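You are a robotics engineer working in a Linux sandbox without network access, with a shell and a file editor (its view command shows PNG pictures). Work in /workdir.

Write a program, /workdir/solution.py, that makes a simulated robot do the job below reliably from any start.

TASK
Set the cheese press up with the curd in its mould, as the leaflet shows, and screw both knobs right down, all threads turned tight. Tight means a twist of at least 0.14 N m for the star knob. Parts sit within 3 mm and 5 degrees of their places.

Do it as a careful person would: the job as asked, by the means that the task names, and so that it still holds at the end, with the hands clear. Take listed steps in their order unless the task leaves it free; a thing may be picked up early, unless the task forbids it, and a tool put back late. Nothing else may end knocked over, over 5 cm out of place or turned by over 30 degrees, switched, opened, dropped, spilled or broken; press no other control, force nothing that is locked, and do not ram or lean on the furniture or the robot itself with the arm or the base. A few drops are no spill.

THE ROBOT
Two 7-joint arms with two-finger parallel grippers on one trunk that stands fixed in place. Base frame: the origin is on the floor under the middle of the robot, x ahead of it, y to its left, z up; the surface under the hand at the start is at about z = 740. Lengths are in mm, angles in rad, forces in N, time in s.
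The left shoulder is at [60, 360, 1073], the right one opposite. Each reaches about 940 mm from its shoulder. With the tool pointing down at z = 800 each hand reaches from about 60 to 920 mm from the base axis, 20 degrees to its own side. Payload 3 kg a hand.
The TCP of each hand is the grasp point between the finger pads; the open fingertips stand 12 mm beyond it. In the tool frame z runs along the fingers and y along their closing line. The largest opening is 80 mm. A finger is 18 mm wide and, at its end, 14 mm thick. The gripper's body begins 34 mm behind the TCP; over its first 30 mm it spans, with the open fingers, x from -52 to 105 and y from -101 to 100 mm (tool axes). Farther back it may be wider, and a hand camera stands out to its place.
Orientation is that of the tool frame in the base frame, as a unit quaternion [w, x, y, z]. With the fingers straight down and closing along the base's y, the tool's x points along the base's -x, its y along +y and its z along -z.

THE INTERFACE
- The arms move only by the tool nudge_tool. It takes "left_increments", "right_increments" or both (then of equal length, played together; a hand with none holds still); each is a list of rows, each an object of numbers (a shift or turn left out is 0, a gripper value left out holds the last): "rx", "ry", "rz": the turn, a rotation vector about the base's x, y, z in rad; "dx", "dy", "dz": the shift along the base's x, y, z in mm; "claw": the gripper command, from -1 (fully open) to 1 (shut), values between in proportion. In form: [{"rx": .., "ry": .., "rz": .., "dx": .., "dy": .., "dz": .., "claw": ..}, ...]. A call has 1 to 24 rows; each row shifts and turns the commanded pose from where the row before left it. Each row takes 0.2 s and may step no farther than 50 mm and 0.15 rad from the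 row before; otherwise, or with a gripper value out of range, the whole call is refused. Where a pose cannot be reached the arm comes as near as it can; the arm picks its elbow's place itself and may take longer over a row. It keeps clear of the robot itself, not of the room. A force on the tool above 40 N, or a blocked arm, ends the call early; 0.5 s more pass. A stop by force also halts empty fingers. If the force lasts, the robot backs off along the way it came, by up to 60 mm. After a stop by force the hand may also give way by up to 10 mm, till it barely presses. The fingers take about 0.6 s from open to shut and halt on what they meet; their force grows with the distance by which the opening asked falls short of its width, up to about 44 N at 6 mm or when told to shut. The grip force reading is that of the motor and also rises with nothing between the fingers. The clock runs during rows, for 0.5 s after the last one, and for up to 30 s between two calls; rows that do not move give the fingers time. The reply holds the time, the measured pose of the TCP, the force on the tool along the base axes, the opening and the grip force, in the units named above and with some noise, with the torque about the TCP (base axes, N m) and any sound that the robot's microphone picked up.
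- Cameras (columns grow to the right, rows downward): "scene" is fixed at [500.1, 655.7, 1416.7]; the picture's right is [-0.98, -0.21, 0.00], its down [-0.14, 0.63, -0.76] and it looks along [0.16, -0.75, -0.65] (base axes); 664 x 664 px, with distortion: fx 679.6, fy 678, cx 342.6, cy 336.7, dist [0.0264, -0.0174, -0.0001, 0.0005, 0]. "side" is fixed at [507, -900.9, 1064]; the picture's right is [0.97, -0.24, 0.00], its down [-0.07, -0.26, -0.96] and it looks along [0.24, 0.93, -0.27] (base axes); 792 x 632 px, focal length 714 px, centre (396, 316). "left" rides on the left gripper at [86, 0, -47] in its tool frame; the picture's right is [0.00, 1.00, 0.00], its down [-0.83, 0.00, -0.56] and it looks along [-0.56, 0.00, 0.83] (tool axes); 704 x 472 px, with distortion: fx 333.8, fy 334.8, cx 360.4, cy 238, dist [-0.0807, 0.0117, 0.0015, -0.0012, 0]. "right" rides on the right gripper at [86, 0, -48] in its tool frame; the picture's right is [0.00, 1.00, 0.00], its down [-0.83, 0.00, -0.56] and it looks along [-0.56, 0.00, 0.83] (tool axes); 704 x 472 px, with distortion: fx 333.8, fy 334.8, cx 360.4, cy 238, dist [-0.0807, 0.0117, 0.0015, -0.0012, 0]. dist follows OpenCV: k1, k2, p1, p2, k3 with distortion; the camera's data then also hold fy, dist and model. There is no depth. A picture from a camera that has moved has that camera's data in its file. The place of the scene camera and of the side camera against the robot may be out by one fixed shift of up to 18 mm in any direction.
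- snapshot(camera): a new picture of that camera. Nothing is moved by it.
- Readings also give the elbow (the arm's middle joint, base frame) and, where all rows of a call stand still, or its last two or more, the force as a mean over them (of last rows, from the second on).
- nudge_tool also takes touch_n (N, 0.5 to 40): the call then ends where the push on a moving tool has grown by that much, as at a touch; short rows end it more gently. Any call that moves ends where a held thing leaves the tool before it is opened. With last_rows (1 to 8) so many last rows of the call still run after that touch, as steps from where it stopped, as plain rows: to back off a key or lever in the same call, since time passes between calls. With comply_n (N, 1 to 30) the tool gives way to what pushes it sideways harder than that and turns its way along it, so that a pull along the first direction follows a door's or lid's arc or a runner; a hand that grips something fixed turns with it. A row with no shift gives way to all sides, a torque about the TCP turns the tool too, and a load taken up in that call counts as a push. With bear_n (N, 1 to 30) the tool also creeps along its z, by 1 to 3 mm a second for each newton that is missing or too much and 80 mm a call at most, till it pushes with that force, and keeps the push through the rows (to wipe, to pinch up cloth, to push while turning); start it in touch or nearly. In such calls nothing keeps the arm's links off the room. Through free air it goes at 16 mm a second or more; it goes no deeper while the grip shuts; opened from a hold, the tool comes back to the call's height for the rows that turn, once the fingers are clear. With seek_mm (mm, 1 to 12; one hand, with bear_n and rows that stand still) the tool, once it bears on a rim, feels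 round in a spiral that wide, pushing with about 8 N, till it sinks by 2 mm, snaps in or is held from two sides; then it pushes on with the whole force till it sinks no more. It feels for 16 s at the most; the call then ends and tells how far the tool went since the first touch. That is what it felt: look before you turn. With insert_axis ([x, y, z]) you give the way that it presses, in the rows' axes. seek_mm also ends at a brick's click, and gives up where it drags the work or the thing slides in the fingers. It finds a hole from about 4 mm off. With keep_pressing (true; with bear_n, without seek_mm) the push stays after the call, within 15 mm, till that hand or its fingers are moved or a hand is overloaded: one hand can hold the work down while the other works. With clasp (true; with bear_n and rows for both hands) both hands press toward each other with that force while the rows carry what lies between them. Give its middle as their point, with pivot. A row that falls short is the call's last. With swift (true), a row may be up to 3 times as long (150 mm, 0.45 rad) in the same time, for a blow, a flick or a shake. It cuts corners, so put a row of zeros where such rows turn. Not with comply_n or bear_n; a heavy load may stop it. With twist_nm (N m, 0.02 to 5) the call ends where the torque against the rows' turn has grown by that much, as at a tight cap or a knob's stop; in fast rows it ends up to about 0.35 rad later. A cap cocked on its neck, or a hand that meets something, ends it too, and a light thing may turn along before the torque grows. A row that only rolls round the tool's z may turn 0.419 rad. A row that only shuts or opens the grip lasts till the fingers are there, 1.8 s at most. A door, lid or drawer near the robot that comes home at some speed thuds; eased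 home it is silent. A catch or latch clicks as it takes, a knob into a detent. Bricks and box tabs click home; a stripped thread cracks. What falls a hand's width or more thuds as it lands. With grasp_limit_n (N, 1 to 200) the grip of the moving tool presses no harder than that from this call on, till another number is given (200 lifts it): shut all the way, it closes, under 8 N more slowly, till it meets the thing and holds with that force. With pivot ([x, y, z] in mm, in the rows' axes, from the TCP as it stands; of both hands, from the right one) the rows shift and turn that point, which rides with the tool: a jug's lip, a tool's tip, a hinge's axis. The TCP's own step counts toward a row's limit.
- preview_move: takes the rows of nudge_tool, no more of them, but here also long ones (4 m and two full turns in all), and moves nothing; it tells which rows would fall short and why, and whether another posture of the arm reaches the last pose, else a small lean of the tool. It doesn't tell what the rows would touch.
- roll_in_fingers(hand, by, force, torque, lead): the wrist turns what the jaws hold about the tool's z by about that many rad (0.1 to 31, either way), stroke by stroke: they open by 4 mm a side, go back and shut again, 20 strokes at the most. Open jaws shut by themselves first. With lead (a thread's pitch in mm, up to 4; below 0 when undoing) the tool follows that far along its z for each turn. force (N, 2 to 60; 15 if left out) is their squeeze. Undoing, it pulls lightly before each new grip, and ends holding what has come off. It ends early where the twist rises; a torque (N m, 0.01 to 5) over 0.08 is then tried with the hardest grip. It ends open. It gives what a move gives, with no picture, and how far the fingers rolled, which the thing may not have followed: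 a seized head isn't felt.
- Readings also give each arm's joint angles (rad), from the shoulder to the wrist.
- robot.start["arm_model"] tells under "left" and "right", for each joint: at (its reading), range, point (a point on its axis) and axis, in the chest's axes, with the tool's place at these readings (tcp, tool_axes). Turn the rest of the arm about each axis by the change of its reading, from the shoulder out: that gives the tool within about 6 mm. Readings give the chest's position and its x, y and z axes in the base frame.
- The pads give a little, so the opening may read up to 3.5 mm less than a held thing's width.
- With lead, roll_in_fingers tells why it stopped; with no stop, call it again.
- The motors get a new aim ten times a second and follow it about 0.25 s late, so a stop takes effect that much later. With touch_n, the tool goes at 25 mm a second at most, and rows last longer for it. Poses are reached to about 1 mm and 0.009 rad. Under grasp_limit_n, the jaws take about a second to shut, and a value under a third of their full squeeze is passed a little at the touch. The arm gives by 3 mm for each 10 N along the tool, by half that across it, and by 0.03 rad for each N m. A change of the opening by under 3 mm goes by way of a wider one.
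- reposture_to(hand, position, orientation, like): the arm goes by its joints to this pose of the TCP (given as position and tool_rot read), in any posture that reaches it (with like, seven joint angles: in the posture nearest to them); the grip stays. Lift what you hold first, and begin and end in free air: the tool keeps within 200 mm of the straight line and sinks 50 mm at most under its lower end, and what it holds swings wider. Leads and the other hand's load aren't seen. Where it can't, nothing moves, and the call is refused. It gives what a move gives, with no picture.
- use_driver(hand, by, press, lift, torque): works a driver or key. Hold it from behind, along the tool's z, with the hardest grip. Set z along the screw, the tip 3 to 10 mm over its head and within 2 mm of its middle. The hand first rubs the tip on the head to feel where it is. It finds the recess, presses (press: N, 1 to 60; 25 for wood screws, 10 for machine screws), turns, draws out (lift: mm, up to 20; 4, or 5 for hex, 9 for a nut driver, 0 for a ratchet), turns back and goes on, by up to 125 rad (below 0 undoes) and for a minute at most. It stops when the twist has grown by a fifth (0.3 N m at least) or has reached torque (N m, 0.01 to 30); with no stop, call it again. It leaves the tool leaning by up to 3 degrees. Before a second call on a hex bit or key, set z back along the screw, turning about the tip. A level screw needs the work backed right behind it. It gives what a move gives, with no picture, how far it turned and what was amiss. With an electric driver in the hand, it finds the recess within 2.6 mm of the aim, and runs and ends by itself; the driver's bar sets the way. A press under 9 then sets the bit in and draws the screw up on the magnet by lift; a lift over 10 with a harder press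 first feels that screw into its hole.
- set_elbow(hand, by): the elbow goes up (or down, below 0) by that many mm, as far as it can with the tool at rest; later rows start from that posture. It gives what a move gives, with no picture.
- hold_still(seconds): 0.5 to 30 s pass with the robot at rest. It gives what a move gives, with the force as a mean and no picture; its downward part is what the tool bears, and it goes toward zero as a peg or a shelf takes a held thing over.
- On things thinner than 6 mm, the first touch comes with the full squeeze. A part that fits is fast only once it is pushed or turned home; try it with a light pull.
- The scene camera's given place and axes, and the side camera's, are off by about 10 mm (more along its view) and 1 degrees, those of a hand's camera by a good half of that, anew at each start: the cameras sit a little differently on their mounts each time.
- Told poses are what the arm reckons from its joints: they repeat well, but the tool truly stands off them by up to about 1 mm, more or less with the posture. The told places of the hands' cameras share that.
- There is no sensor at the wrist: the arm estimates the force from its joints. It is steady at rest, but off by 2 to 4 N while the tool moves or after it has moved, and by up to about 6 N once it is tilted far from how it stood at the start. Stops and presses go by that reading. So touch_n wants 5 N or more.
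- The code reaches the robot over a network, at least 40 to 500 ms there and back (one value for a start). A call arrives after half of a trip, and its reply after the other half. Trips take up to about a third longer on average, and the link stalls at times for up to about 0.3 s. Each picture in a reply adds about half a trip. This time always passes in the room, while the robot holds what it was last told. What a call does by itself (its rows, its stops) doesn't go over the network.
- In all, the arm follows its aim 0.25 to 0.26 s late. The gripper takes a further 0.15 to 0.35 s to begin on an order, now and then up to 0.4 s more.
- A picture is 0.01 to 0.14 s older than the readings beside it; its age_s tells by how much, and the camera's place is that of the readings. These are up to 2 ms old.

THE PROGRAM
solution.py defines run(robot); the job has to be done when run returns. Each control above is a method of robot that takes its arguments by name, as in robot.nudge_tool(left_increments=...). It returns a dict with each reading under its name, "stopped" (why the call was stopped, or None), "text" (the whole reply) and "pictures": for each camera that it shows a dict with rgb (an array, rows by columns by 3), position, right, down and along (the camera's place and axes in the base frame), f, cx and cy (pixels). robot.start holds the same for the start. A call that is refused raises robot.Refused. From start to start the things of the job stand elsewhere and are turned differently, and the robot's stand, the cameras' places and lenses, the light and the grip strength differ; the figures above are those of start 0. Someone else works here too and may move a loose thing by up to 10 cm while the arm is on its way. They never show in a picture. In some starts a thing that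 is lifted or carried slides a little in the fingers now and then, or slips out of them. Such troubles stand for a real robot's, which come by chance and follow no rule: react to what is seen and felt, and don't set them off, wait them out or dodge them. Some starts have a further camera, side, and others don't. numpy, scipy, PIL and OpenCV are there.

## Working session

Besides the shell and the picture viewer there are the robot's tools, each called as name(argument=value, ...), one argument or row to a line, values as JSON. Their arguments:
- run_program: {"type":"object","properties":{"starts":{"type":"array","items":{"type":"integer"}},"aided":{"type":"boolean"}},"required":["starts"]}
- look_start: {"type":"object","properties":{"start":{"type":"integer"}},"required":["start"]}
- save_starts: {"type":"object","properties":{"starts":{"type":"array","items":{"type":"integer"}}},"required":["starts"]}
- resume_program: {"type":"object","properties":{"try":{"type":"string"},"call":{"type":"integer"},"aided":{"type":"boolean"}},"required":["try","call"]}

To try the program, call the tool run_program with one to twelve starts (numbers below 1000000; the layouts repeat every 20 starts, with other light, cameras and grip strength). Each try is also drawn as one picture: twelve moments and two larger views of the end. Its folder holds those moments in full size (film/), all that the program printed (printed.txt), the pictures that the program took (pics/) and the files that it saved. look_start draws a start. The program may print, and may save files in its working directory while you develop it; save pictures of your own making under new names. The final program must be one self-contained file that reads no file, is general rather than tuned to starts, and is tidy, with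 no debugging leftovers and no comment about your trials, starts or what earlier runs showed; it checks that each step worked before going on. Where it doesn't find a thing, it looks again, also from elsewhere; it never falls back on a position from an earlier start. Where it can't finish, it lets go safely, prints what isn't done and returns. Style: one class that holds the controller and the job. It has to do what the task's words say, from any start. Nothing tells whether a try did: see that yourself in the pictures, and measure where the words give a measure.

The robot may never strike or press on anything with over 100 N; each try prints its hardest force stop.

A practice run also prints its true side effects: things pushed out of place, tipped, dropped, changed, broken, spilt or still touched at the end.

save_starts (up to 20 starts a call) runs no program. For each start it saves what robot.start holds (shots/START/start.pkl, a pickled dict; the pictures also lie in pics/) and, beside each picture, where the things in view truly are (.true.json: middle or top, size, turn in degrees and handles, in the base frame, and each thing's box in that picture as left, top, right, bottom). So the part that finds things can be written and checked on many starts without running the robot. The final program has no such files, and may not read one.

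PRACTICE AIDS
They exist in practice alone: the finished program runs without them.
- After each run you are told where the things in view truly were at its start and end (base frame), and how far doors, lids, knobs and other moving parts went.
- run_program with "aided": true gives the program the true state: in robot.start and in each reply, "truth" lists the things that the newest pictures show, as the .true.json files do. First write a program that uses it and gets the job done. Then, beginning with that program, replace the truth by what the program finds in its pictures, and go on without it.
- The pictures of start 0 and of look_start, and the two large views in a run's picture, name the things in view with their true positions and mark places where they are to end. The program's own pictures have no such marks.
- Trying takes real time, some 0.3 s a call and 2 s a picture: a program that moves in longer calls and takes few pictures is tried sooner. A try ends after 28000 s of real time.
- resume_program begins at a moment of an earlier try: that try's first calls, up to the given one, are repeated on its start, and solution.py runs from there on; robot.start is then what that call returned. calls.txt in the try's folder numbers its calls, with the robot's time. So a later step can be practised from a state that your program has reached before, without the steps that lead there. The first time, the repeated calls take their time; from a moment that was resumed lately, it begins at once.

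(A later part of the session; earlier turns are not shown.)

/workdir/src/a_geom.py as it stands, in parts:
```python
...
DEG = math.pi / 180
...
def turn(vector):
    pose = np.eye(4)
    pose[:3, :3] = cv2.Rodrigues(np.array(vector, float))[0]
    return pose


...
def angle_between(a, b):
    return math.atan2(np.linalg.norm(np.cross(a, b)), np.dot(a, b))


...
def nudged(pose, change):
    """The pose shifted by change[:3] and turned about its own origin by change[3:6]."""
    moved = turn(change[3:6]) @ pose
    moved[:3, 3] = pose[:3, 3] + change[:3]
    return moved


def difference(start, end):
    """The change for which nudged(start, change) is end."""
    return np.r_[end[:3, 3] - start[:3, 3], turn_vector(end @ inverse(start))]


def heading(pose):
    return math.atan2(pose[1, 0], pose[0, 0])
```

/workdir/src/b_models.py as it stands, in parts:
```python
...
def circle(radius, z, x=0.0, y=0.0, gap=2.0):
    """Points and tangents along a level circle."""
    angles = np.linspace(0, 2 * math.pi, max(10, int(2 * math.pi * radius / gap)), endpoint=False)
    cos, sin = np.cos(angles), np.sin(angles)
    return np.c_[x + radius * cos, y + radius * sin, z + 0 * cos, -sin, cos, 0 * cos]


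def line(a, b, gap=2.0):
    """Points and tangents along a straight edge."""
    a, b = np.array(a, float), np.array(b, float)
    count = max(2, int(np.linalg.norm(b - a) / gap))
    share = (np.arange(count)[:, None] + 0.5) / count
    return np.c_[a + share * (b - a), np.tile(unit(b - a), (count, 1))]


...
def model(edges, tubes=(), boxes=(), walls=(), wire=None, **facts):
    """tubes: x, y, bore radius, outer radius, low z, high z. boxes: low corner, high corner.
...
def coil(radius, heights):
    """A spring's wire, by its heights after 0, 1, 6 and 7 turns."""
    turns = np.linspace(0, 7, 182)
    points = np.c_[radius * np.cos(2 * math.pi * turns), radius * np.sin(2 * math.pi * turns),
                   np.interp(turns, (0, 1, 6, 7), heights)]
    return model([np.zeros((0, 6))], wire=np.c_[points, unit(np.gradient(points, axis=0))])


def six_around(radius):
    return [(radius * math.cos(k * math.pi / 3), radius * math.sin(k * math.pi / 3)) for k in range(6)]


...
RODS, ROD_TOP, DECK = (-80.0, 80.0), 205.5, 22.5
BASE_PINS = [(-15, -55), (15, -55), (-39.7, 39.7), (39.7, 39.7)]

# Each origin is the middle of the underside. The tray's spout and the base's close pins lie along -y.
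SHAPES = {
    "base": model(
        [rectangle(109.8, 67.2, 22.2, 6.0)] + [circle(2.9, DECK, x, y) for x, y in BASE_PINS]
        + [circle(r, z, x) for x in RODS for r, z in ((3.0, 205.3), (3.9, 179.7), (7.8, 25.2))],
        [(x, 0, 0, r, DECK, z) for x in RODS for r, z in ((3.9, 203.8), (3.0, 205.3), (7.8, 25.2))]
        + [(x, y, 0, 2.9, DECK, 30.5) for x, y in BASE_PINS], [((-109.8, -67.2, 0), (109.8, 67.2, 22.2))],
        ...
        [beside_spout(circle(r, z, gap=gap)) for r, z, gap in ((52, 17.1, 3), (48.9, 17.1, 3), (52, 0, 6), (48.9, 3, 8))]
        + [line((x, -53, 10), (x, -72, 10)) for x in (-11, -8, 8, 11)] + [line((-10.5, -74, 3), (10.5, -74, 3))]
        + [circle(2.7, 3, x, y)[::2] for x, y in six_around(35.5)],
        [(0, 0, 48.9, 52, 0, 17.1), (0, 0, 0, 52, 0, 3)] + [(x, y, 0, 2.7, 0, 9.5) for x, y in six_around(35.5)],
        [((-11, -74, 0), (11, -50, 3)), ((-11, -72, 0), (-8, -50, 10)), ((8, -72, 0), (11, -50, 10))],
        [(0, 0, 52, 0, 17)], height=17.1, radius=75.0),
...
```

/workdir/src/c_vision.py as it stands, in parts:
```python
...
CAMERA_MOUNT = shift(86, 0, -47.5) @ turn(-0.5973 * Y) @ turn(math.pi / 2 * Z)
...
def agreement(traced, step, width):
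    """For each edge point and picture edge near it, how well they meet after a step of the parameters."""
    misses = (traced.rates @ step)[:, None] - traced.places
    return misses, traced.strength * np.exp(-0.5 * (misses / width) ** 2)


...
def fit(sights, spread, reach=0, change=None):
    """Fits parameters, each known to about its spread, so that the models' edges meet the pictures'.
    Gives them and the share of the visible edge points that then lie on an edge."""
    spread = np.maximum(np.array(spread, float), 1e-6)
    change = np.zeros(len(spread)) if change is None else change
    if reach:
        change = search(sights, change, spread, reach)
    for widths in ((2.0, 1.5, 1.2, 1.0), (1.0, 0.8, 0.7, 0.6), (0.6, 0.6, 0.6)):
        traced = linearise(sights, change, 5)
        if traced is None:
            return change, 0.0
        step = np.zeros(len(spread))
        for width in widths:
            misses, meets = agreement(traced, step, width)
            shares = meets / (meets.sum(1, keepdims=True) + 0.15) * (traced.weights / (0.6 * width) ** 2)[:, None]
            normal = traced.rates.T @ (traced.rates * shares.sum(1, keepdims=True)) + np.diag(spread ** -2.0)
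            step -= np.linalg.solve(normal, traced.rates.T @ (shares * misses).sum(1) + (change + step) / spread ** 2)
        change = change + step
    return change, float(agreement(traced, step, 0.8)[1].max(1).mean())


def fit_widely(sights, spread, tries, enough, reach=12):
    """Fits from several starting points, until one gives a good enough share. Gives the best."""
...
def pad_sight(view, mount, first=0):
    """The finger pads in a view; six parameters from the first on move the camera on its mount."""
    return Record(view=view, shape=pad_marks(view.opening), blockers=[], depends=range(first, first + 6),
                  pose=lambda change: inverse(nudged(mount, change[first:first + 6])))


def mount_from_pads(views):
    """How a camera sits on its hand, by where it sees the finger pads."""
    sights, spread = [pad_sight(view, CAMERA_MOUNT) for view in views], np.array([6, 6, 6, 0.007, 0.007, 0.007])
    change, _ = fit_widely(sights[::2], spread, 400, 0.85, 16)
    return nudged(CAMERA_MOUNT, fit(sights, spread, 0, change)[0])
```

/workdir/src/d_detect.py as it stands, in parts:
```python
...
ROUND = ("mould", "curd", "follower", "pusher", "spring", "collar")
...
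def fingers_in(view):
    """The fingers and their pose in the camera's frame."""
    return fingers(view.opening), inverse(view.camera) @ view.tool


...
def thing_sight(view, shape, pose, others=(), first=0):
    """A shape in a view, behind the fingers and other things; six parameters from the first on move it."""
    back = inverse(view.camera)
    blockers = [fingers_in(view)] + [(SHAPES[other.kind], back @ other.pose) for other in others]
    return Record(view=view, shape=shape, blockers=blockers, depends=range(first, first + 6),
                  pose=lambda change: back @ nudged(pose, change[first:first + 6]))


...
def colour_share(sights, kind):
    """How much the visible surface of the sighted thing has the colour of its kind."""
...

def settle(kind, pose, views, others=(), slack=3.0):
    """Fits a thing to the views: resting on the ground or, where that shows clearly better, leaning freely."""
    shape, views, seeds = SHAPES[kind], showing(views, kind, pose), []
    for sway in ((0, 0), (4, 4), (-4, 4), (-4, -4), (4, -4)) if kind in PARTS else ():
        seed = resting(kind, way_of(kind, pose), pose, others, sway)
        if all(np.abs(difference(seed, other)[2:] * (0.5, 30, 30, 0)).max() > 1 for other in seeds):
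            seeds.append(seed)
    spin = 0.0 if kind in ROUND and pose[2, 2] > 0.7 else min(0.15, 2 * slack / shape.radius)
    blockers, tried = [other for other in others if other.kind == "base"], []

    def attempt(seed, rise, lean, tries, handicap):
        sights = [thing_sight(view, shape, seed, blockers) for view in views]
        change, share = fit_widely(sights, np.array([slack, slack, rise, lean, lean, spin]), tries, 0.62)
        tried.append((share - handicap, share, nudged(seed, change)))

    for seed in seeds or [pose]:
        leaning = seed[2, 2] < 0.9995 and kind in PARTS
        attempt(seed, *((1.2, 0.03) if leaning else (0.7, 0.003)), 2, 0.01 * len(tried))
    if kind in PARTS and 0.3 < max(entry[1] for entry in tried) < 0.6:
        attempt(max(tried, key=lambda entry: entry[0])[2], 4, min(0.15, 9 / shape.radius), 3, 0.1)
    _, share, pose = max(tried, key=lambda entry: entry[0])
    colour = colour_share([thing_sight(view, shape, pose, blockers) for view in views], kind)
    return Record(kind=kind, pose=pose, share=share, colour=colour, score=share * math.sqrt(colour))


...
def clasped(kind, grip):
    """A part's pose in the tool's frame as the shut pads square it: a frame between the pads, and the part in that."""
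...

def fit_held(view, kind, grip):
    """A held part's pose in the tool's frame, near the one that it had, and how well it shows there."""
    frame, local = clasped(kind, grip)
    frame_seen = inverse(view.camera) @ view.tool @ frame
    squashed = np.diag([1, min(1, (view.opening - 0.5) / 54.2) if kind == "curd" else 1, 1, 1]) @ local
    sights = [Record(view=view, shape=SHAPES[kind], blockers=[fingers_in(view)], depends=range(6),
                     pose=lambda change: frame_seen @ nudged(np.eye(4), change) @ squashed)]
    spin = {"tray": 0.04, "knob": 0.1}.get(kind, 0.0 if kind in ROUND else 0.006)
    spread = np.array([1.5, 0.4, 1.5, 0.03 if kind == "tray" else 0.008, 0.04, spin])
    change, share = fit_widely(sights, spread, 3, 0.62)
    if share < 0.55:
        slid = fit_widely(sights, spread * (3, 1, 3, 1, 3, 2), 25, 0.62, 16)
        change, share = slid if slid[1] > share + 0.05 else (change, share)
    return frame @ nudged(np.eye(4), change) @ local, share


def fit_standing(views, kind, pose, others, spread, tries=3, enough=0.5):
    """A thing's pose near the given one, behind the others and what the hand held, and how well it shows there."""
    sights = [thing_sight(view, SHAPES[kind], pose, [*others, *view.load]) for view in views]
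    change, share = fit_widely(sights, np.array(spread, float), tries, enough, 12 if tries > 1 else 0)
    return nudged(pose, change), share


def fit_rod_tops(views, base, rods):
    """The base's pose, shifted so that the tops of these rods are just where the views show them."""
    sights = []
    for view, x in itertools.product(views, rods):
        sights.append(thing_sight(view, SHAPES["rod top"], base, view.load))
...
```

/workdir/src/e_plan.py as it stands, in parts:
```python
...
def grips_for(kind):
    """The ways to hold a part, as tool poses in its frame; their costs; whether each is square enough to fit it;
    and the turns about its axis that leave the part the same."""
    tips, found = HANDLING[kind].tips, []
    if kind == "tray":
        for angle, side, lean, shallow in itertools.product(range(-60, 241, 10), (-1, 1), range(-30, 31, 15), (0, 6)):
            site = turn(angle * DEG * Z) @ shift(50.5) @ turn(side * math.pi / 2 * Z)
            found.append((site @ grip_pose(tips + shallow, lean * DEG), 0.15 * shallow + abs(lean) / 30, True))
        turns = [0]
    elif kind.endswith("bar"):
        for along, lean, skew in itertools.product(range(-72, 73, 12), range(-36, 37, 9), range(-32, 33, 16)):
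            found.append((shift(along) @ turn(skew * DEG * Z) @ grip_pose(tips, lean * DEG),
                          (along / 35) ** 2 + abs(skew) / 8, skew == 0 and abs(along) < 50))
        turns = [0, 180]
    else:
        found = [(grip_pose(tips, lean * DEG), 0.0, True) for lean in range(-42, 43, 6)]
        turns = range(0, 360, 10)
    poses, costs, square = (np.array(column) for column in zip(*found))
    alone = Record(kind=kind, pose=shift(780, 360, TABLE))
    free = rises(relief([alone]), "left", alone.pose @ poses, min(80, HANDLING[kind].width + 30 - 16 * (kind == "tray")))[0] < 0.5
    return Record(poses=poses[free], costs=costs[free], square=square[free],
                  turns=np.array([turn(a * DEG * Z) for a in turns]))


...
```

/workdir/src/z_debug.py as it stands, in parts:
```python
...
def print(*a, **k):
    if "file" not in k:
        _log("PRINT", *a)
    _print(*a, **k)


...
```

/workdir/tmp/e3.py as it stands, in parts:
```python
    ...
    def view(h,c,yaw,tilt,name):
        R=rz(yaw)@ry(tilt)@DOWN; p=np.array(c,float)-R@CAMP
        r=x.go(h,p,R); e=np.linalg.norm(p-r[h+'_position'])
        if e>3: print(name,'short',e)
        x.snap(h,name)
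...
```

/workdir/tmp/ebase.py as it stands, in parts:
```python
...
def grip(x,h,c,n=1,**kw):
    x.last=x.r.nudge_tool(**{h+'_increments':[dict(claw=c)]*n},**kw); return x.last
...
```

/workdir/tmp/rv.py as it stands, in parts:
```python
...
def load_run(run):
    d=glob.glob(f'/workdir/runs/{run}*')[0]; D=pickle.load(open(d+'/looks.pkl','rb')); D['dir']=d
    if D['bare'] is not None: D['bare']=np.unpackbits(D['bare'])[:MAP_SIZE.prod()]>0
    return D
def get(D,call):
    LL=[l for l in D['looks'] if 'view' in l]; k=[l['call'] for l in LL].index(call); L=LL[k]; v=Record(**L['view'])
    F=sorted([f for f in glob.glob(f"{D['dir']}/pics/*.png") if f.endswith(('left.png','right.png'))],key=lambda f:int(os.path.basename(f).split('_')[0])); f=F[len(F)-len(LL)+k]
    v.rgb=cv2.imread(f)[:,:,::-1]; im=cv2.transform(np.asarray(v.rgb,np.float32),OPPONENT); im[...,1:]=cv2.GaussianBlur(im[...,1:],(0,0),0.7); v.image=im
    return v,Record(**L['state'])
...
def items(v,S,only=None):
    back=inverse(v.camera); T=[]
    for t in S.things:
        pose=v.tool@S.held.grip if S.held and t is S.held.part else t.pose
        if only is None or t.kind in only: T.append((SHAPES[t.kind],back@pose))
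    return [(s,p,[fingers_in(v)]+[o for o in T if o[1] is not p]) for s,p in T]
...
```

```bash
cd /workdir && python3 - <<'EOF'
p='src/b_models.py'; s=open(p).read()
s=s.replace('''# Each origin is''','''SPOUT = [line((x, -53, 10), (x, -72, 10)) for x in (-11, -8, 8, 11)] + [line((-10.5, -74, 3), (10.5, -74, 3))]
TRAY_TUBES = [(0, 0, 48.9, 52, 0, 17.1), (0, 0, 0, 52, 0, 3)] + [(x, y, 0, r, 0, z) for x, y in six_around(35.5)
                                                                 for r, z in ((2.7, 8), (1.4, 9.5))]
TRAY_MARKS = model(SPOUT + [circle(2.7, z, x, y, 1.5) for x, y in six_around(35.5) for z in (3, 8)], TRAY_TUBES,
                   walls=[(x, y, 2.7, 3, 8) for x, y in six_around(35.5)])
COIL = coil(6.3, (1.55, 3.75, 26.25, 28.45))

# Each origin is''')
a=s.index("        + [line((x, -53, 10), (x, -72, 10)) for x in (-11, -8, 8, 11)] + [line((-10.5, -74, 3), (10.5, -74, 3))]\n        + [circle(2.7, 3"); b=s.index("        [((-11, -74, 0), (11, -50, 3))")
s=s[:a]+"        + SPOUT + [circle(2.7, 8, x, y)[::2] for x, y in six_around(35.5)], TRAY_TUBES,\n"+s[b:]
s=s.replace("(39.7, 39.7)]\n\nSPOUT","(39.7, 39.7)]\nSPOUT")
open(p,'w').write(s)

p='src/c_vision.py'; s=open(p).read()
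s=s.replace("    return change, float(agreement(traced, step, 0.8)[1].max(1).mean())","    return change, float(agreement(traced, step, 0.8)[1].max(1).sum() / (len(traced.places) + 3))")
a=s.index("    sights, spread = [pad_sight(view, CAMERA_MOUNT)"); 
s=s[:a]+'''    sights, found = [pad_sight(view, CAMERA_MOUNT) for view in views], []
    for size, tries in ((5, 60), (9, 300), (15, 1200)):
        spread = np.array([size, 0.7 * size, size, 0.007, 0.007, 0.007])
        found.append(fit(sights, spread, 0, fit_widely(sights[::2], spread, tries, 0.85, 16)[0]))
        if found[-1][1] > 0.8:
            break
    return nudged(CAMERA_MOUNT, max(found, key=lambda entry: entry[1])[0])
'''
open(p,'w').write(s)

p='src/d_detect.py'; s=open(p).read()
s=s.replace('''def settle(kind''','''def tray_heading(views, pose):
    """The tray's pose, turned about its axis to where its spout and its pins show best."""
    turned = [pose @ turn(angle * DEG * Z) for angle in range(-27, 28, 3)]
    fits = [fit([thing_sight(view, TRAY_MARKS, one) for view in views], [0.3, 0.3, 0.2, 0, 0, 0.03]) for one in turned]
    best = np.argmax([share for _, share in fits])
    return turned[best] @ turn(fits[best][0][5] * Z)


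def settle(kind''')
s=s.replace('''    colour = colour_share([thing_sight(view, shape, pose, blockers)''','''    if kind == "tray":
        pose, share = fit_standing(views, kind, tray_heading(views, pose), blockers, [1, 1, 0.5, 0.005, 0.005, 0.01], 1)
    colour = colour_share([thing_sight(view, shape, pose, blockers)''')
a=s.index("def fit_held("); b=s.index("def fit_standing(")
s=s[:a]+'''def fit_held(view, kind, grip):
    """A held part's pose in the tool's frame and how well it shows there: as it was, unless it has clearly slid."""
    shape = COIL if kind == "spring" else SHAPES[kind]
    squash = np.diag([1, min(1, (view.opening - 0.5) / 54.2) if kind == "curd" else 1, 1, 1])
    spin = {"tray": 0.03, "knob": 0.1, "spring": 0.5}.get(kind, 0.0 if kind in ROUND else 0.006)
    spread = np.array([1.0, 0.4, 1.0, 0.03 if kind == "tray" else 0.008, 0.025, spin])

    def attempt(grip, wider, tries):
        frame, local = clasped(kind, grip)
        seen = inverse(view.camera) @ view.tool @ frame
        sight = Record(view=view, shape=shape, blockers=[fingers_in(view)], depends=range(6),
                       pose=lambda change: seen @ nudged(np.eye(4), change) @ squash @ local)
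        change, share = fit_widely([sight], spread * (wider, 1, wider, 1, wider, 1), tries, 1.0, 7 + 2 * wider)
        return frame @ nudged(np.eye(4), change) @ local, share

    def best(wider, tries):
        grips = [grip @ turn(k * math.pi / 3 * Z) for k in range(6 if kind == "spring" else 1)]
        found = max((attempt(one, wider, tries // len(grips) + 1) for one in grips), key=lambda entry: entry[1])
        if kind == "tray":
            found = inverse(view.tool) @ tray_heading([view], view.tool @ found[0]), found[1]
        return attempt(found[0], 1, 1) if kind == "tray" or wider > 1 else found

    steady, slid = best(1, 1), best(5, 30)
    return slid if slid[1] > steady[1] + 0.05 else steady


'''+s[b:]
open(p,'w').write(s)
EOF
cat > tmp/held.py <<'EOF'
from rv import *
import time,collections
rng=np.random.default_rng(0); res=collections.defaultdict(list)
for run in sys.argv[2:]:
    D=load_run(run); seen=set()
    for l in D['looks']:
        if 'view' not in l or not l['state']['held']: continue
        v,S=get(D,l['call']); kind=S.held.part.kind
        if sys.argv[1]!='all' and kind not in sys.argv[1]: continue
        t0=time.time(); g0,s0=fit_held(v,kind,S.held.grip); dt=time.time()-t0; d0=difference(S.held.grip,g0)
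        o=f"{run} {l['call']} {kind} {s0:.2f} d{np.linalg.norm(d0[:3]):.1f}/{angle_between(g0[:3,2],S.held.grip[:3,2])/DEG:.1f} {dt:.1f}s |"
        for k in range(3):
            frame,local=clasped(kind,g0); ch=rng.uniform(-1,1,6)*[5,0,7,0,.17,.17*(kind=='tray')]
            g,s=fit_held(v,kind,frame@nudged(np.eye(4),ch)@local); e=(inverse(g0)@g)
            o+=f" {s:.2f} xy{np.linalg.norm(e[:2,3]):.1f} z{e[2,3]:.1f} a{angle_between(e[:3,2],Z)/DEG:.0f}"+(f" h{heading(e)/DEG:.0f}" if kind=='tray' else '')+';'
            res[kind].append(np.linalg.norm(e[:2,3]))
        if (kind,round(g0[0,2],1)) not in seen or max(res[kind][-3:])>1.2: print(o,flush=True)
        seen.add((kind,round(g0[0,2],1)))
for k,e in res.items(): print(k,len(e),np.median(e).round(2),np.mean(np.array(e)>1.2).round(2))
EOF
export OMP_NUM_THREADS=1 OPENBLAS_NUM_THREADS=1; (python3 tmp/held.py all 009_start0 > tmp/o1.txt &  python3 tmp/held.py all 009_start7 009_start10 > tmp/o2.txt; wait); cat tmp/o1.txt tmp/o2.txt | cut -c5-
```

```text
start0 43 tray 0.77 d0.6/0.0 1.2s | 0.77 xy0.0 z0.0 a0 h-0; 0.77 xy0.0 z0.0 a0 h-0; 0.77 xy0.0 z-0.0 a0 h0;
start0 98 mould 0.79 d0.5/0.4 0.6s | 0.80 xy0.0 z0.0 a0; 0.79 xy0.0 z0.0 a0; 0.79 xy0.0 z-0.0 a0;
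start0 119 mould 0.72 d0.6/0.6 0.7s | 0.72 xy0.0 z-0.0 a0; 0.72 xy0.0 z-0.0 a0; 0.72 xy0.0 z-0.0 a0;
start0 152 curd 0.63 d0.7/0.2 0.7s | 0.63 xy0.0 z-0.0 a0; 0.63 xy0.0 z-0.0 a0; 0.63 xy0.0 z-0.0 a0;
start0 183 follower 0.79 d0.7/0.5 0.6s | 0.79 xy0.0 z-0.0 a0; 0.79 xy0.0 z-0.0 a0; 0.79 xy0.0 z-0.0 a0;
start0 215 pusher 0.73 d0.4/0.4 1.0s | 0.73 xy0.0 z0.1 a0; 0.73 xy0.0 z-0.0 a0; 0.73 xy0.0 z-0.0 a0;
start0 248 oak bar 0.63 d0.5/0.1 0.5s | 0.63 xy0.0 z0.0 a0; 0.63 xy0.0 z0.0 a0; 0.63 xy0.0 z0.0 a0;
start0 253 oak bar 0.65 d0.0/0.4 0.5s | 0.76 xy18.8 z5.3 a4; 0.71 xy15.9 z5.5 a4; 0.65 xy0.0 z-0.0 a0;
start0 272 oak bar 0.68 d0.4/0.3 0.5s | 0.68 xy0.0 z0.1 a0; 0.67 xy0.0 z0.0 a0; 0.68 xy0.0 z0.0 a0;
start0 309 spring 0.67 d0.4/0.3 1.1s | 0.67 xy0.1 z0.1 a0; 0.66 xy0.1 z0.0 a0; 0.65 xy0.3 z-0.1 a1;
start0 340 spring 0.72 d1.1/0.2 1.1s | 0.71 xy0.8 z-0.1 a1; 0.71 xy0.0 z0.0 a0; 0.72 xy0.0 z-0.0 a0;
start0 371 red bar 0.83 d0.3/0.1 0.5s | 0.83 xy0.0 z-0.0 a0; 0.82 xy0.0 z0.0 a0; 0.82 xy0.0 z-0.0 a0;
start0 405 collar 0.77 d0.5/0.2 0.6s | 0.76 xy0.5 z0.3 a1; 0.77 xy0.2 z0.1 a0; 0.77 xy0.0 z-0.0 a0;
start0 435 collar 0.87 d0.3/0.2 0.6s | 0.87 xy0.0 z0.0 a0; 0.85 xy0.7 z0.4 a0; 0.87 xy0.0 z0.0 a0;
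start0 465 knob 0.75 d0.5/0.1 0.7s | 0.75 xy0.0 z-0.0 a0; 0.75 xy0.0 z-0.0 a0; 0.75 xy0.1 z-0.1 a0;
 18 0.0 0.0
d 18 0.0 0.0
 9 0.0 0.0
ower 12 0.01 0.0
er 9 0.0 0.0
bar 18 0.01 0.11
ng 18 0.22 0.0
bar 12 0.01 0.0
ar 18 0.03 0.0
 9 0.0 0.0
start7 43 tray 0.77 d0.7/0.0 1.5s | 0.77 xy0.0 z0.0 a0 h0; 0.77 xy0.0 z0.0 a0 h0; 0.77 xy0.0 z0.0 a0 h0;
start7 76 mould 0.74 d0.3/0.1 1.3s | 0.74 xy0.0 z0.0 a0; 0.74 xy0.0 z0.0 a0; 0.74 xy0.0 z0.0 a0;
start7 108 curd 0.67 d0.2/0.2 0.8s | 0.67 xy0.0 z0.0 a0; 0.67 xy0.0 z0.0 a0; 0.67 xy0.0 z0.0 a0;
start7 140 follower 0.82 d0.5/0.3 0.7s | 0.82 xy0.0 z-0.0 a0; 0.82 xy0.0 z-0.0 a0; 0.82 xy0.0 z-0.0 a0;
start7 173 pusher 0.78 d0.6/0.1 0.7s | 0.78 xy0.0 z0.0 a0; 0.78 xy0.0 z-0.0 a0; 0.78 xy0.0 z0.0 a0;
start7 206 oak bar 0.66 d0.3/0.3 0.5s | 0.66 xy0.0 z-0.0 a0; 0.66 xy0.0 z-0.0 a0; 0.67 xy0.0 z-0.0 a0;
start7 230 oak bar 0.68 d0.6/0.3 0.5s | 0.68 xy0.0 z-0.0 a0; 0.68 xy0.0 z-0.0 a0; 0.68 xy0.0 z-0.0 a0;
start7 264 spring 0.76 d1.2/0.1 1.4s | 0.77 xy0.2 z0.1 a0; 0.77 xy0.2 z0.1 a0; 0.76 xy0.1 z0.1 a1;
start7 296 spring 0.66 d1.8/0.6 1.7s | 0.65 xy0.1 z0.4 a1; 0.67 xy0.5 z0.7 a2; 0.61 xy1.1 z-1.1 a7;
start7 301 spring 0.63 d4.0/10.0 1.1s | 0.65 xy0.1 z-0.0 a0; 0.64 xy0.0 z-0.0 a0; 0.64 xy1.3 z1.2 a4;
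start7 305 spring 0.64 d4.7/9.9 1.0s | 0.63 xy0.6 z0.2 a0; 0.51 xy2.5 z6.1 a6; 0.65 xy1.5 z1.4 a6;
start7 311 spring 0.64 d3.9/10.0 1.0s | 0.65 xy0.1 z-0.0 a0; 0.66 xy0.1 z-0.1 a0; 0.64 xy1.5 z1.3 a5;
start7 317 spring 0.64 d3.8/10.0 1.0s | 0.63 xy0.8 z1.4 a4; 0.65 xy1.5 z1.3 a4; 0.66 xy1.4 z1.3 a4;
start7 322 spring 0.64 d4.2/10.0 1.0s | 0.64 xy0.1 z-0.0 a0; 0.65 xy1.6 z1.3 a5; 0.64 xy0.4 z-0.2 a1;
start7 327 spring 0.63 d4.0/9.8 0.9s | 0.56 xy0.2 z2.5 a7; 0.64 xy0.2 z0.1 a0; 0.55 xy1.3 z-1.9 a0;
start7 331 spring 0.64 d1.6/9.1 0.9s | 0.65 xy0.0 z-0.0 a0; 0.65 xy1.4 z1.5 a4; 0.63 xy0.3 z-0.1 a1;
start7 336 spring 0.55 d1.2/1.0 1.0s | 0.63 xy1.0 z-2.4 a7; 0.64 xy0.5 z-2.6 a7; 0.54 xy0.2 z2.3 a3;
start7 341 spring 0.56 d1.4/1.1 1.0s | 0.54 xy2.0 z0.0 a5; 0.63 xy1.0 z-2.1 a7; 0.59 xy0.4 z0.3 a7;
start7 346 spring 0.55 d1.3/1.4 0.9s | 0.52 xy2.5 z-3.4 a8; 0.60 xy0.5 z-2.7 a1; 0.60 xy0.9 z-2.4 a1;
start7 351 spring 0.61 d3.7/6.1 0.8s | 0.63 xy2.0 z1.5 a6; 0.62 xy0.6 z0.3 a1; 0.52 xy2.0 z6.1 a5;
start7 355 spring 0.65 d3.1/7.8 0.8s | 0.65 xy0.0 z-0.0 a0; 0.63 xy0.7 z-0.4 a2; 0.52 xy1.2 z4.3 a6;
start7 360 spring 0.65 d3.7/7.5 0.8s | 0.65 xy1.4 z1.3 a5; 0.65 xy0.2 z-0.0 a0; 0.50 xy3.9 z6.9 a8;
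start7 370 spring 0.65 d3.6/8.0 0.8s | 0.64 xy1.3 z1.2 a5; 0.66 xy1.2 z1.2 a4; 0.65 xy1.2 z1.2 a4;
start10 43 tray 0.73 d3.7/0.8 0.9s | 0.73 xy0.0 z-0.0 a0 h-0; 0.73 xy0.0 z-0.0 a0 h-0; 0.73 xy0.0 z-0.0 a0 h-0;
start10 47 tray 0.73 d6.2/5.0 0.9s | 0.72 xy0.0 z0.0 a0 h-0; 0.72 xy0.0 z0.0 a0 h-0; 0.72 xy0.0 z-0.0 a0 h-0;
 18 0.0 0.0
d 12 0.0 0.0
 9 0.0 0.0
ower 12 0.01 0.0
er 9 0.0 0.0
bar 18 0.0 0.0
ng 57 0.59 0.3
```

```bash
cd /workdir && wc -l src/*.py && cat build.sh
```

```text
   74 src/a_geom.py
  163 src/b_models.py
  217 src/c_vision.py
  348 src/d_detect.py
  337 src/e_plan.py
  380 src/f_job.py
  118 src/z_debug.py
 1637 total
#!/bin/bash
# build.sh [final | extra files...]
cd /workdir
if [ "$1" = final ]; then cat src/[a-y]_*.py > solution.py; else cat src/[a-z]_*.py "$@" > solution.py; fi
python3 -c "import ast;ast.parse(open('solution.py').read())" && wc -l solution.py
```

```bash
cd /workdir && cat src/a_geom.py src/b_models.py
```

```text
"""Assembles the cheese press as its leaflet shows and screws both knobs down.

Every thing is known by a small solid model. Models are fitted to the edges in the hand
cameras' pictures, both where they lie and while they are held; grips and paths are chosen
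against the same models. Lengths are in mm, angles in rad, poses are 4 x 4 matrices.
"""
import itertools
import math
from types import SimpleNamespace as Record

import cv2
import numpy as np
from numpy.linalg import inv as inverse
from scipy.optimize import linprog
from scipy.spatial.transform import Rotation

# ---------------------------------------------------------------- geometry

X, Y, Z = np.eye(3)
DEG = math.pi / 180


def unit(v):
    return v / np.maximum(np.linalg.norm(v, axis=-1, keepdims=True), 1e-9)


def wrap(angle):
    return (angle + math.pi) % (2 * math.pi) - math.pi


def shift(x=0.0, y=0.0, z=0.0):
    pose = np.eye(4)
    pose[:3, 3] = x, y, z
    return pose


def turn(vector):
    pose = np.eye(4)
    pose[:3, :3] = cv2.Rodrigues(np.array(vector, float))[0]
    return pose


def turn_between(a, b):
    """The shortest turn that takes direction a to direction b."""
    axis = np.cross(a, b)
    return turn(unit(axis) * math.atan2(np.linalg.norm(axis), np.dot(a, b)))


def turn_vector(pose):
    return Rotation.from_matrix(pose[:3, :3]).as_rotvec()


def angle_between(a, b):
    return math.atan2(np.linalg.norm(np.cross(a, b)), np.dot(a, b))


def carry(pose, points):
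    return np.asarray(points, float) @ pose[:3, :3].T + pose[:3, 3]


def nudged(pose, change):
    """The pose shifted by change[:3] and turned about its own origin by change[3:6]."""
    moved = turn(change[3:6]) @ pose
    moved[:3, 3] = pose[:3, 3] + change[:3]
    return moved


def difference(start, end):
    """The change for which nudged(start, change) is end."""
    return np.r_[end[:3, 3] - start[:3, 3], turn_vector(end @ inverse(start))]


def heading(pose):
    return math.atan2(pose[1, 0], pose[0, 0])


# ---------------------------------------------------------------- solid models

def circle(radius, z, x=0.0, y=0.0, gap=2.0):
    """Points and tangents along a level circle."""
    angles = np.linspace(0, 2 * math.pi, max(10, int(2 * math.pi * radius / gap)), endpoint=False)
    cos, sin = np.cos(angles), np.sin(angles)
    return np.c_[x + radius * cos, y + radius * sin, z + 0 * cos, -sin, cos, 0 * cos]


def line(a, b, gap=2.0):
    """Points and tangents along a straight edge."""
    a, b = np.array(a, float), np.array(b, float)
    count = max(2, int(np.linalg.norm(b - a) / gap))
    share = (np.arange(count)[:, None] + 0.5) / count
    return np.c_[a + share * (b - a), np.tile(unit(b - a), (count, 1))]


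def rectangle(half_x, half_y, z, gap):
    corners = [(half_x, half_y, z), (-half_x, half_y, z), (-half_x, -half_y, z), (half_x, -half_y, z)]
    return np.vstack([line(corners[k - 1], corners[k], gap) for k in range(4)])


def block_edges(half_x, half_y, low, high, gap):
    posts = [line((x, y, low), (x, y, high), gap) for x in (-half_x, half_x) for y in (-half_y, half_y)]
    return np.vstack([rectangle(half_x, half_y, low, gap), rectangle(half_x, half_y, high, gap)] + posts)


def steps(low, high, gap):
    return np.linspace(low, high, max(2, math.ceil(abs(high - low) / gap) + 1))


def box_skin(low, high, gap):
    """Points all over the faces of a box."""
    spans = [steps(a, b, gap) for a, b in zip(low, high)]
    faces = [np.meshgrid(*[span[[0, -1]] if k == axis else span for k, span in enumerate(spans)]) for axis in range(3)]
    return np.vstack([np.stack(face, -1).reshape(-1, 3) for face in faces])


def tube_skin(x, y, bore, outer, low, high, gap):
    """Points all over the ends and the outer wall of a tube."""
    rings = [(r, z) for r in steps(bore, outer, gap) for z in (low, high)] + [(outer, z) for z in steps(low, high, gap)]
    return np.vstack([circle(r, z, x, y, gap)[:, :3] for r, z in rings])


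def model(edges, tubes=(), boxes=(), walls=(), wire=None, **facts):
    """tubes: x, y, bore radius, outer radius, low z, high z. boxes: low corner, high corner.
    walls: x, y, radius, low z, high z of the round walls whose outline shows against the ground.
    wire: points and tangents along the middle of a spring's wire."""
    skin = [tube_skin(*tube, 1.5) for tube in tubes] + [box_skin(*box, 1.8) for box in boxes]
    return Record(edges=np.vstack(edges), tubes=np.array(tubes, float).reshape(-1, 6), walls=list(walls), wire=wire,
                  boxes=np.array(boxes, float).reshape(-1, 2, 3), skin=np.vstack(skin or [np.zeros((0, 3))]), **facts)


def star(radius, z):
    angles = np.linspace(0, 2 * math.pi, 60, endpoint=False)
    reach = radius + 1.45 * np.cos(6 * angles)
    points = np.c_[reach * np.cos(angles), reach * np.sin(angles), z + 0 * angles]
    return np.c_[points, unit(np.roll(points, -1, 0) - np.roll(points, 1, 0))]


def coil(radius, heights):
    """A spring's wire, by its heights after 0, 1, 6 and 7 turns."""
    turns = np.linspace(0, 7, 182)
    points = np.c_[radius * np.cos(2 * math.pi * turns), radius * np.sin(2 * math.pi * turns),
                   np.interp(turns, (0, 1, 6, 7), heights)]
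    return model([np.zeros((0, 6))], wire=np.c_[points, unit(np.gradient(points, axis=0))])


def six_around(radius):
    return [(radius * math.cos(k * math.pi / 3), radius * math.sin(k * math.pi / 3)) for k in range(6)]


def beside_spout(edges):
    return edges[(edges[:, 1] > 0) | (np.abs(edges[:, 0]) > 12)]


def bar_model(half_x, half_y, height):
    return model([block_edges(half_x, half_y, 0, height, 4.0)]
                 + [circle(4.9, z, x, gap=1.3) for x in RODS for z in (0, height)],
                 boxes=[((-half_x, -half_y, 0), (half_x, half_y, height))], height=height, radius=100.0)


def board_model(half_x, half_y, pegs=()):
    """The pegs are too faint to tell which way round a board lies, so they count at both sides."""
    return model([rectangle(half_x, half_y, 7.7, 8.0)], [(k * x, k * y, 0, 3.6, 8, 20) for x, y in pegs for k in (-1, 1)],
                 [((-half_x, -half_y, 0), (half_x, half_y, 7.7))], height=8.0, radius=175.0)


WIRE = 1.55
RODS, ROD_TOP, DECK = (-80.0, 80.0), 205.5, 22.5
BASE_PINS = [(-15, -55), (15, -55), (-39.7, 39.7), (39.7, 39.7)]
SPOUT = [line((x, -53, 10), (x, -72, 10)) for x in (-11, -8, 8, 11)] + [line((-10.5, -74, 3), (10.5, -74, 3))]
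TRAY_TUBES = [(0, 0, 48.9, 52, 0, 17.1), (0, 0, 0, 52, 0, 3)] + [(x, y, 0, r, 0, z) for x, y in six_around(35.5)
                                                                 for r, z in ((2.7, 8), (1.4, 9.5))]
TRAY_MARKS = model(SPOUT + [circle(2.7, z, x, y, 1.5) for x, y in six_around(35.5) for z in (3, 8)], TRAY_TUBES,
                   walls=[(x, y, 2.7, 3, 8) for x, y in six_around(35.5)])
COIL = coil(6.3, (1.55, 3.75, 26.25, 28.45))

# Each origin is the middle of the underside. The tray's spout and the base's close pins lie along -y.
SHAPES = {
    "base": model(
        [rectangle(109.8, 67.2, 22.2, 6.0)] + [circle(2.9, DECK, x, y) for x, y in BASE_PINS]
        + [circle(r, z, x) for x in RODS for r, z in ((3.0, 205.3), (3.9, 179.7), (7.8, 25.2))],
        [(x, 0, 0, r, DECK, z) for x in RODS for r, z in ((3.9, 203.8), (3.0, 205.3), (7.8, 25.2))]
        + [(x, y, 0, 2.9, DECK, 30.5) for x, y in BASE_PINS], [((-109.8, -67.2, 0), (109.8, 67.2, 22.2))],
        [(x, 0, 3.9, low, high) for x in RODS for low, high in ((30, 179), (181, 203))],
        height=DECK, radius=130.0),
    "rod top": model([circle(3.0, 205.3, gap=0.8), circle(3.9, 203.8, gap=0.8), circle(3.9, 179.7, gap=1.0)],
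                     [(0, 0, 0, 3.9, 150, 203.8), (0, 0, 0, 3.0, 150, 205.3)],
                     walls=[(0, 0, 3.9, 181, 203), (0, 0, 3.9, 160, 179)], height=ROD_TOP, radius=4.0),
    "tray": model(
        [beside_spout(circle(r, z, gap=gap)) for r, z, gap in ((52, 17.1, 3), (48.9, 17.1, 3), (52, 0, 6), (48.9, 3, 8))]
        + SPOUT + [circle(2.7, 8, x, y)[::2] for x, y in six_around(35.5)], TRAY_TUBES,
        [((-11, -74, 0), (11, -50, 3)), ((-11, -72, 0), (-8, -50, 10)), ((8, -72, 0), (11, -50, 10))],
        [(0, 0, 52, 0, 17)], height=17.1, radius=75.0),
    "mould": model([circle(r, z) for r in (32, 29.3) for z in (0, 64)], [(0, 0, 29.3, 32, 0, 64)],
                   walls=[(0, 0, 32, 0, 64)], height=64.0, radius=32.0),
    "curd": model([circle(24, 48), circle(27.1, 45), circle(27.1, 2.8)],
                  [(0, 0, 0, 27.1, 2.8, 45), (0, 0, 0, 24, 0, 48)], walls=[(0, 0, 27.1, 3, 45)], height=48.0, radius=27.0),
    "follower": model([circle(28, 7.4), circle(28, 1), circle(6.7, 27.6), circle(7.9, 26), circle(7.9, 7.4)],
                      [(0, 0, 0, 28, 0.9, 7.4), (0, 0, 0, 7.9, 0, 26), (0, 0, 0, 6.7, 0, 27.6)],
                      walls=[(0, 0, 28, 1, 7.4), (0, 0, 7.9, 8, 26)], height=27.6, radius=28.0),
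    "pusher": model([circle(r, z, gap=1.5) for r, z in ((17.8, 35), (8.5, 34.3), (17.8, 0), (8.5, 0.7))],
                    [(0, 0, 8.5, 17.8, 0.7, 34.3), (0, 0, 9.3, 17.8, 0, 35)], walls=[(0, 0, 17.8, 0, 35)],
                    height=35.0, radius=18.0),
    "oak bar": bar_model(97.7, 20.0, 17.7),
    "spring": model([circle(r, z, gap=1.3) for r, z in ((7.8, 28), (4.8, 28), (7.8, 2), (4.8, 2))],
                    [(0, 0, 4.8, 7.8, 2, 28)], walls=[(0, 0, 7.8, 2, 28)], height=30.0, radius=8.0),
    "red bar": bar_model(95.9, 11.9, 11.7),
    "collar": model([circle(r, z, gap=1.0) for r, low in ((11, 0), (5.5, 0), (4.5, 1.1)) for z in (low, 9 - low)],
                    [(0, 0, 4.5, 11, 1.1, 7.9), (0, 0, 5.5, 11, 0, 9)], walls=[(0, 0, 11, 0, 9)],
                    height=9.0, radius=11.0),
    "knob": model([star(15, 18.8), star(16.5, 17.2), star(16.5, 7.2)]
                  + [circle(r, z, gap=1.3) for r, z in ((7.55, 18.8), (4.25, 18), (8.7, 0))],
                  [(0, 0, 5.2, 15, 7.2, 18.4), (0, 0, 4.25, 8.7, 0, 18)]
                  + [(x, y, 0, 5, 7.2, 17.2) for x, y in six_around(12.9)],
                  walls=[(0, 0, 8.7, 0, 7)], height=18.8, radius=18.0),
    "square board": board_model(124.8, 124.8),
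    "peg board": board_model(114.9, 129.8, [(-80, -30), (-25, -30)]),
    "leaflet": model([line((0, -218, 0), (0, 218, 0), 8.0)] + [line((0, y, 0), (200, y, 0), 8.0) for y in (-218, 218)],
                     boxes=[((0, -218, -3), (320, 218, 0))], height=0.0, radius=220.0),
}


def pad_marks(opening):
    """The edges of the dark finger pads, in the tool's frame."""
    marks = [((8.75, 9.2, -4.5), (8.75, 9.2, 7.5)), ((7.75, 8.26, -5.66), (-7.75, 8.26, -5.66)),
             ((-8.75, 1, -5.66), (-8.75, 7.5, -5.66)), ((6.34, 1, 11.24), (6.34, 8.5, 11.24)),
             ((-8.75, -0.13, -4.5), (-8.75, -0.13, 0))]
    return model([line(*[(x, side * (opening / 2 + y), z) for x, y, z in mark], gap=1.0)
                  for side in (-1, 1) for mark in marks])


def fingers(opening):
    """The two fingers as boxes in the tool's frame."""
    boxes = []
    for side, (half, inner, outer, back, front) in itertools.product((-1, 1), (
            (8.8, 0, 14, -5.7, 9.5), (6.8, 0, 14, 9.5, 12.2), (9.5, 8, 21, -14, -5.7), (10.5, 13, 27, -34, -14))):
        near, far = sorted((side * (opening / 2 + inner), side * (opening / 2 + outer)))
        boxes.append(((-half, near, back), (half, far, front)))
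    return Record(tubes=np.zeros((0, 6)), boxes=np.array(boxes), wire=None)
```

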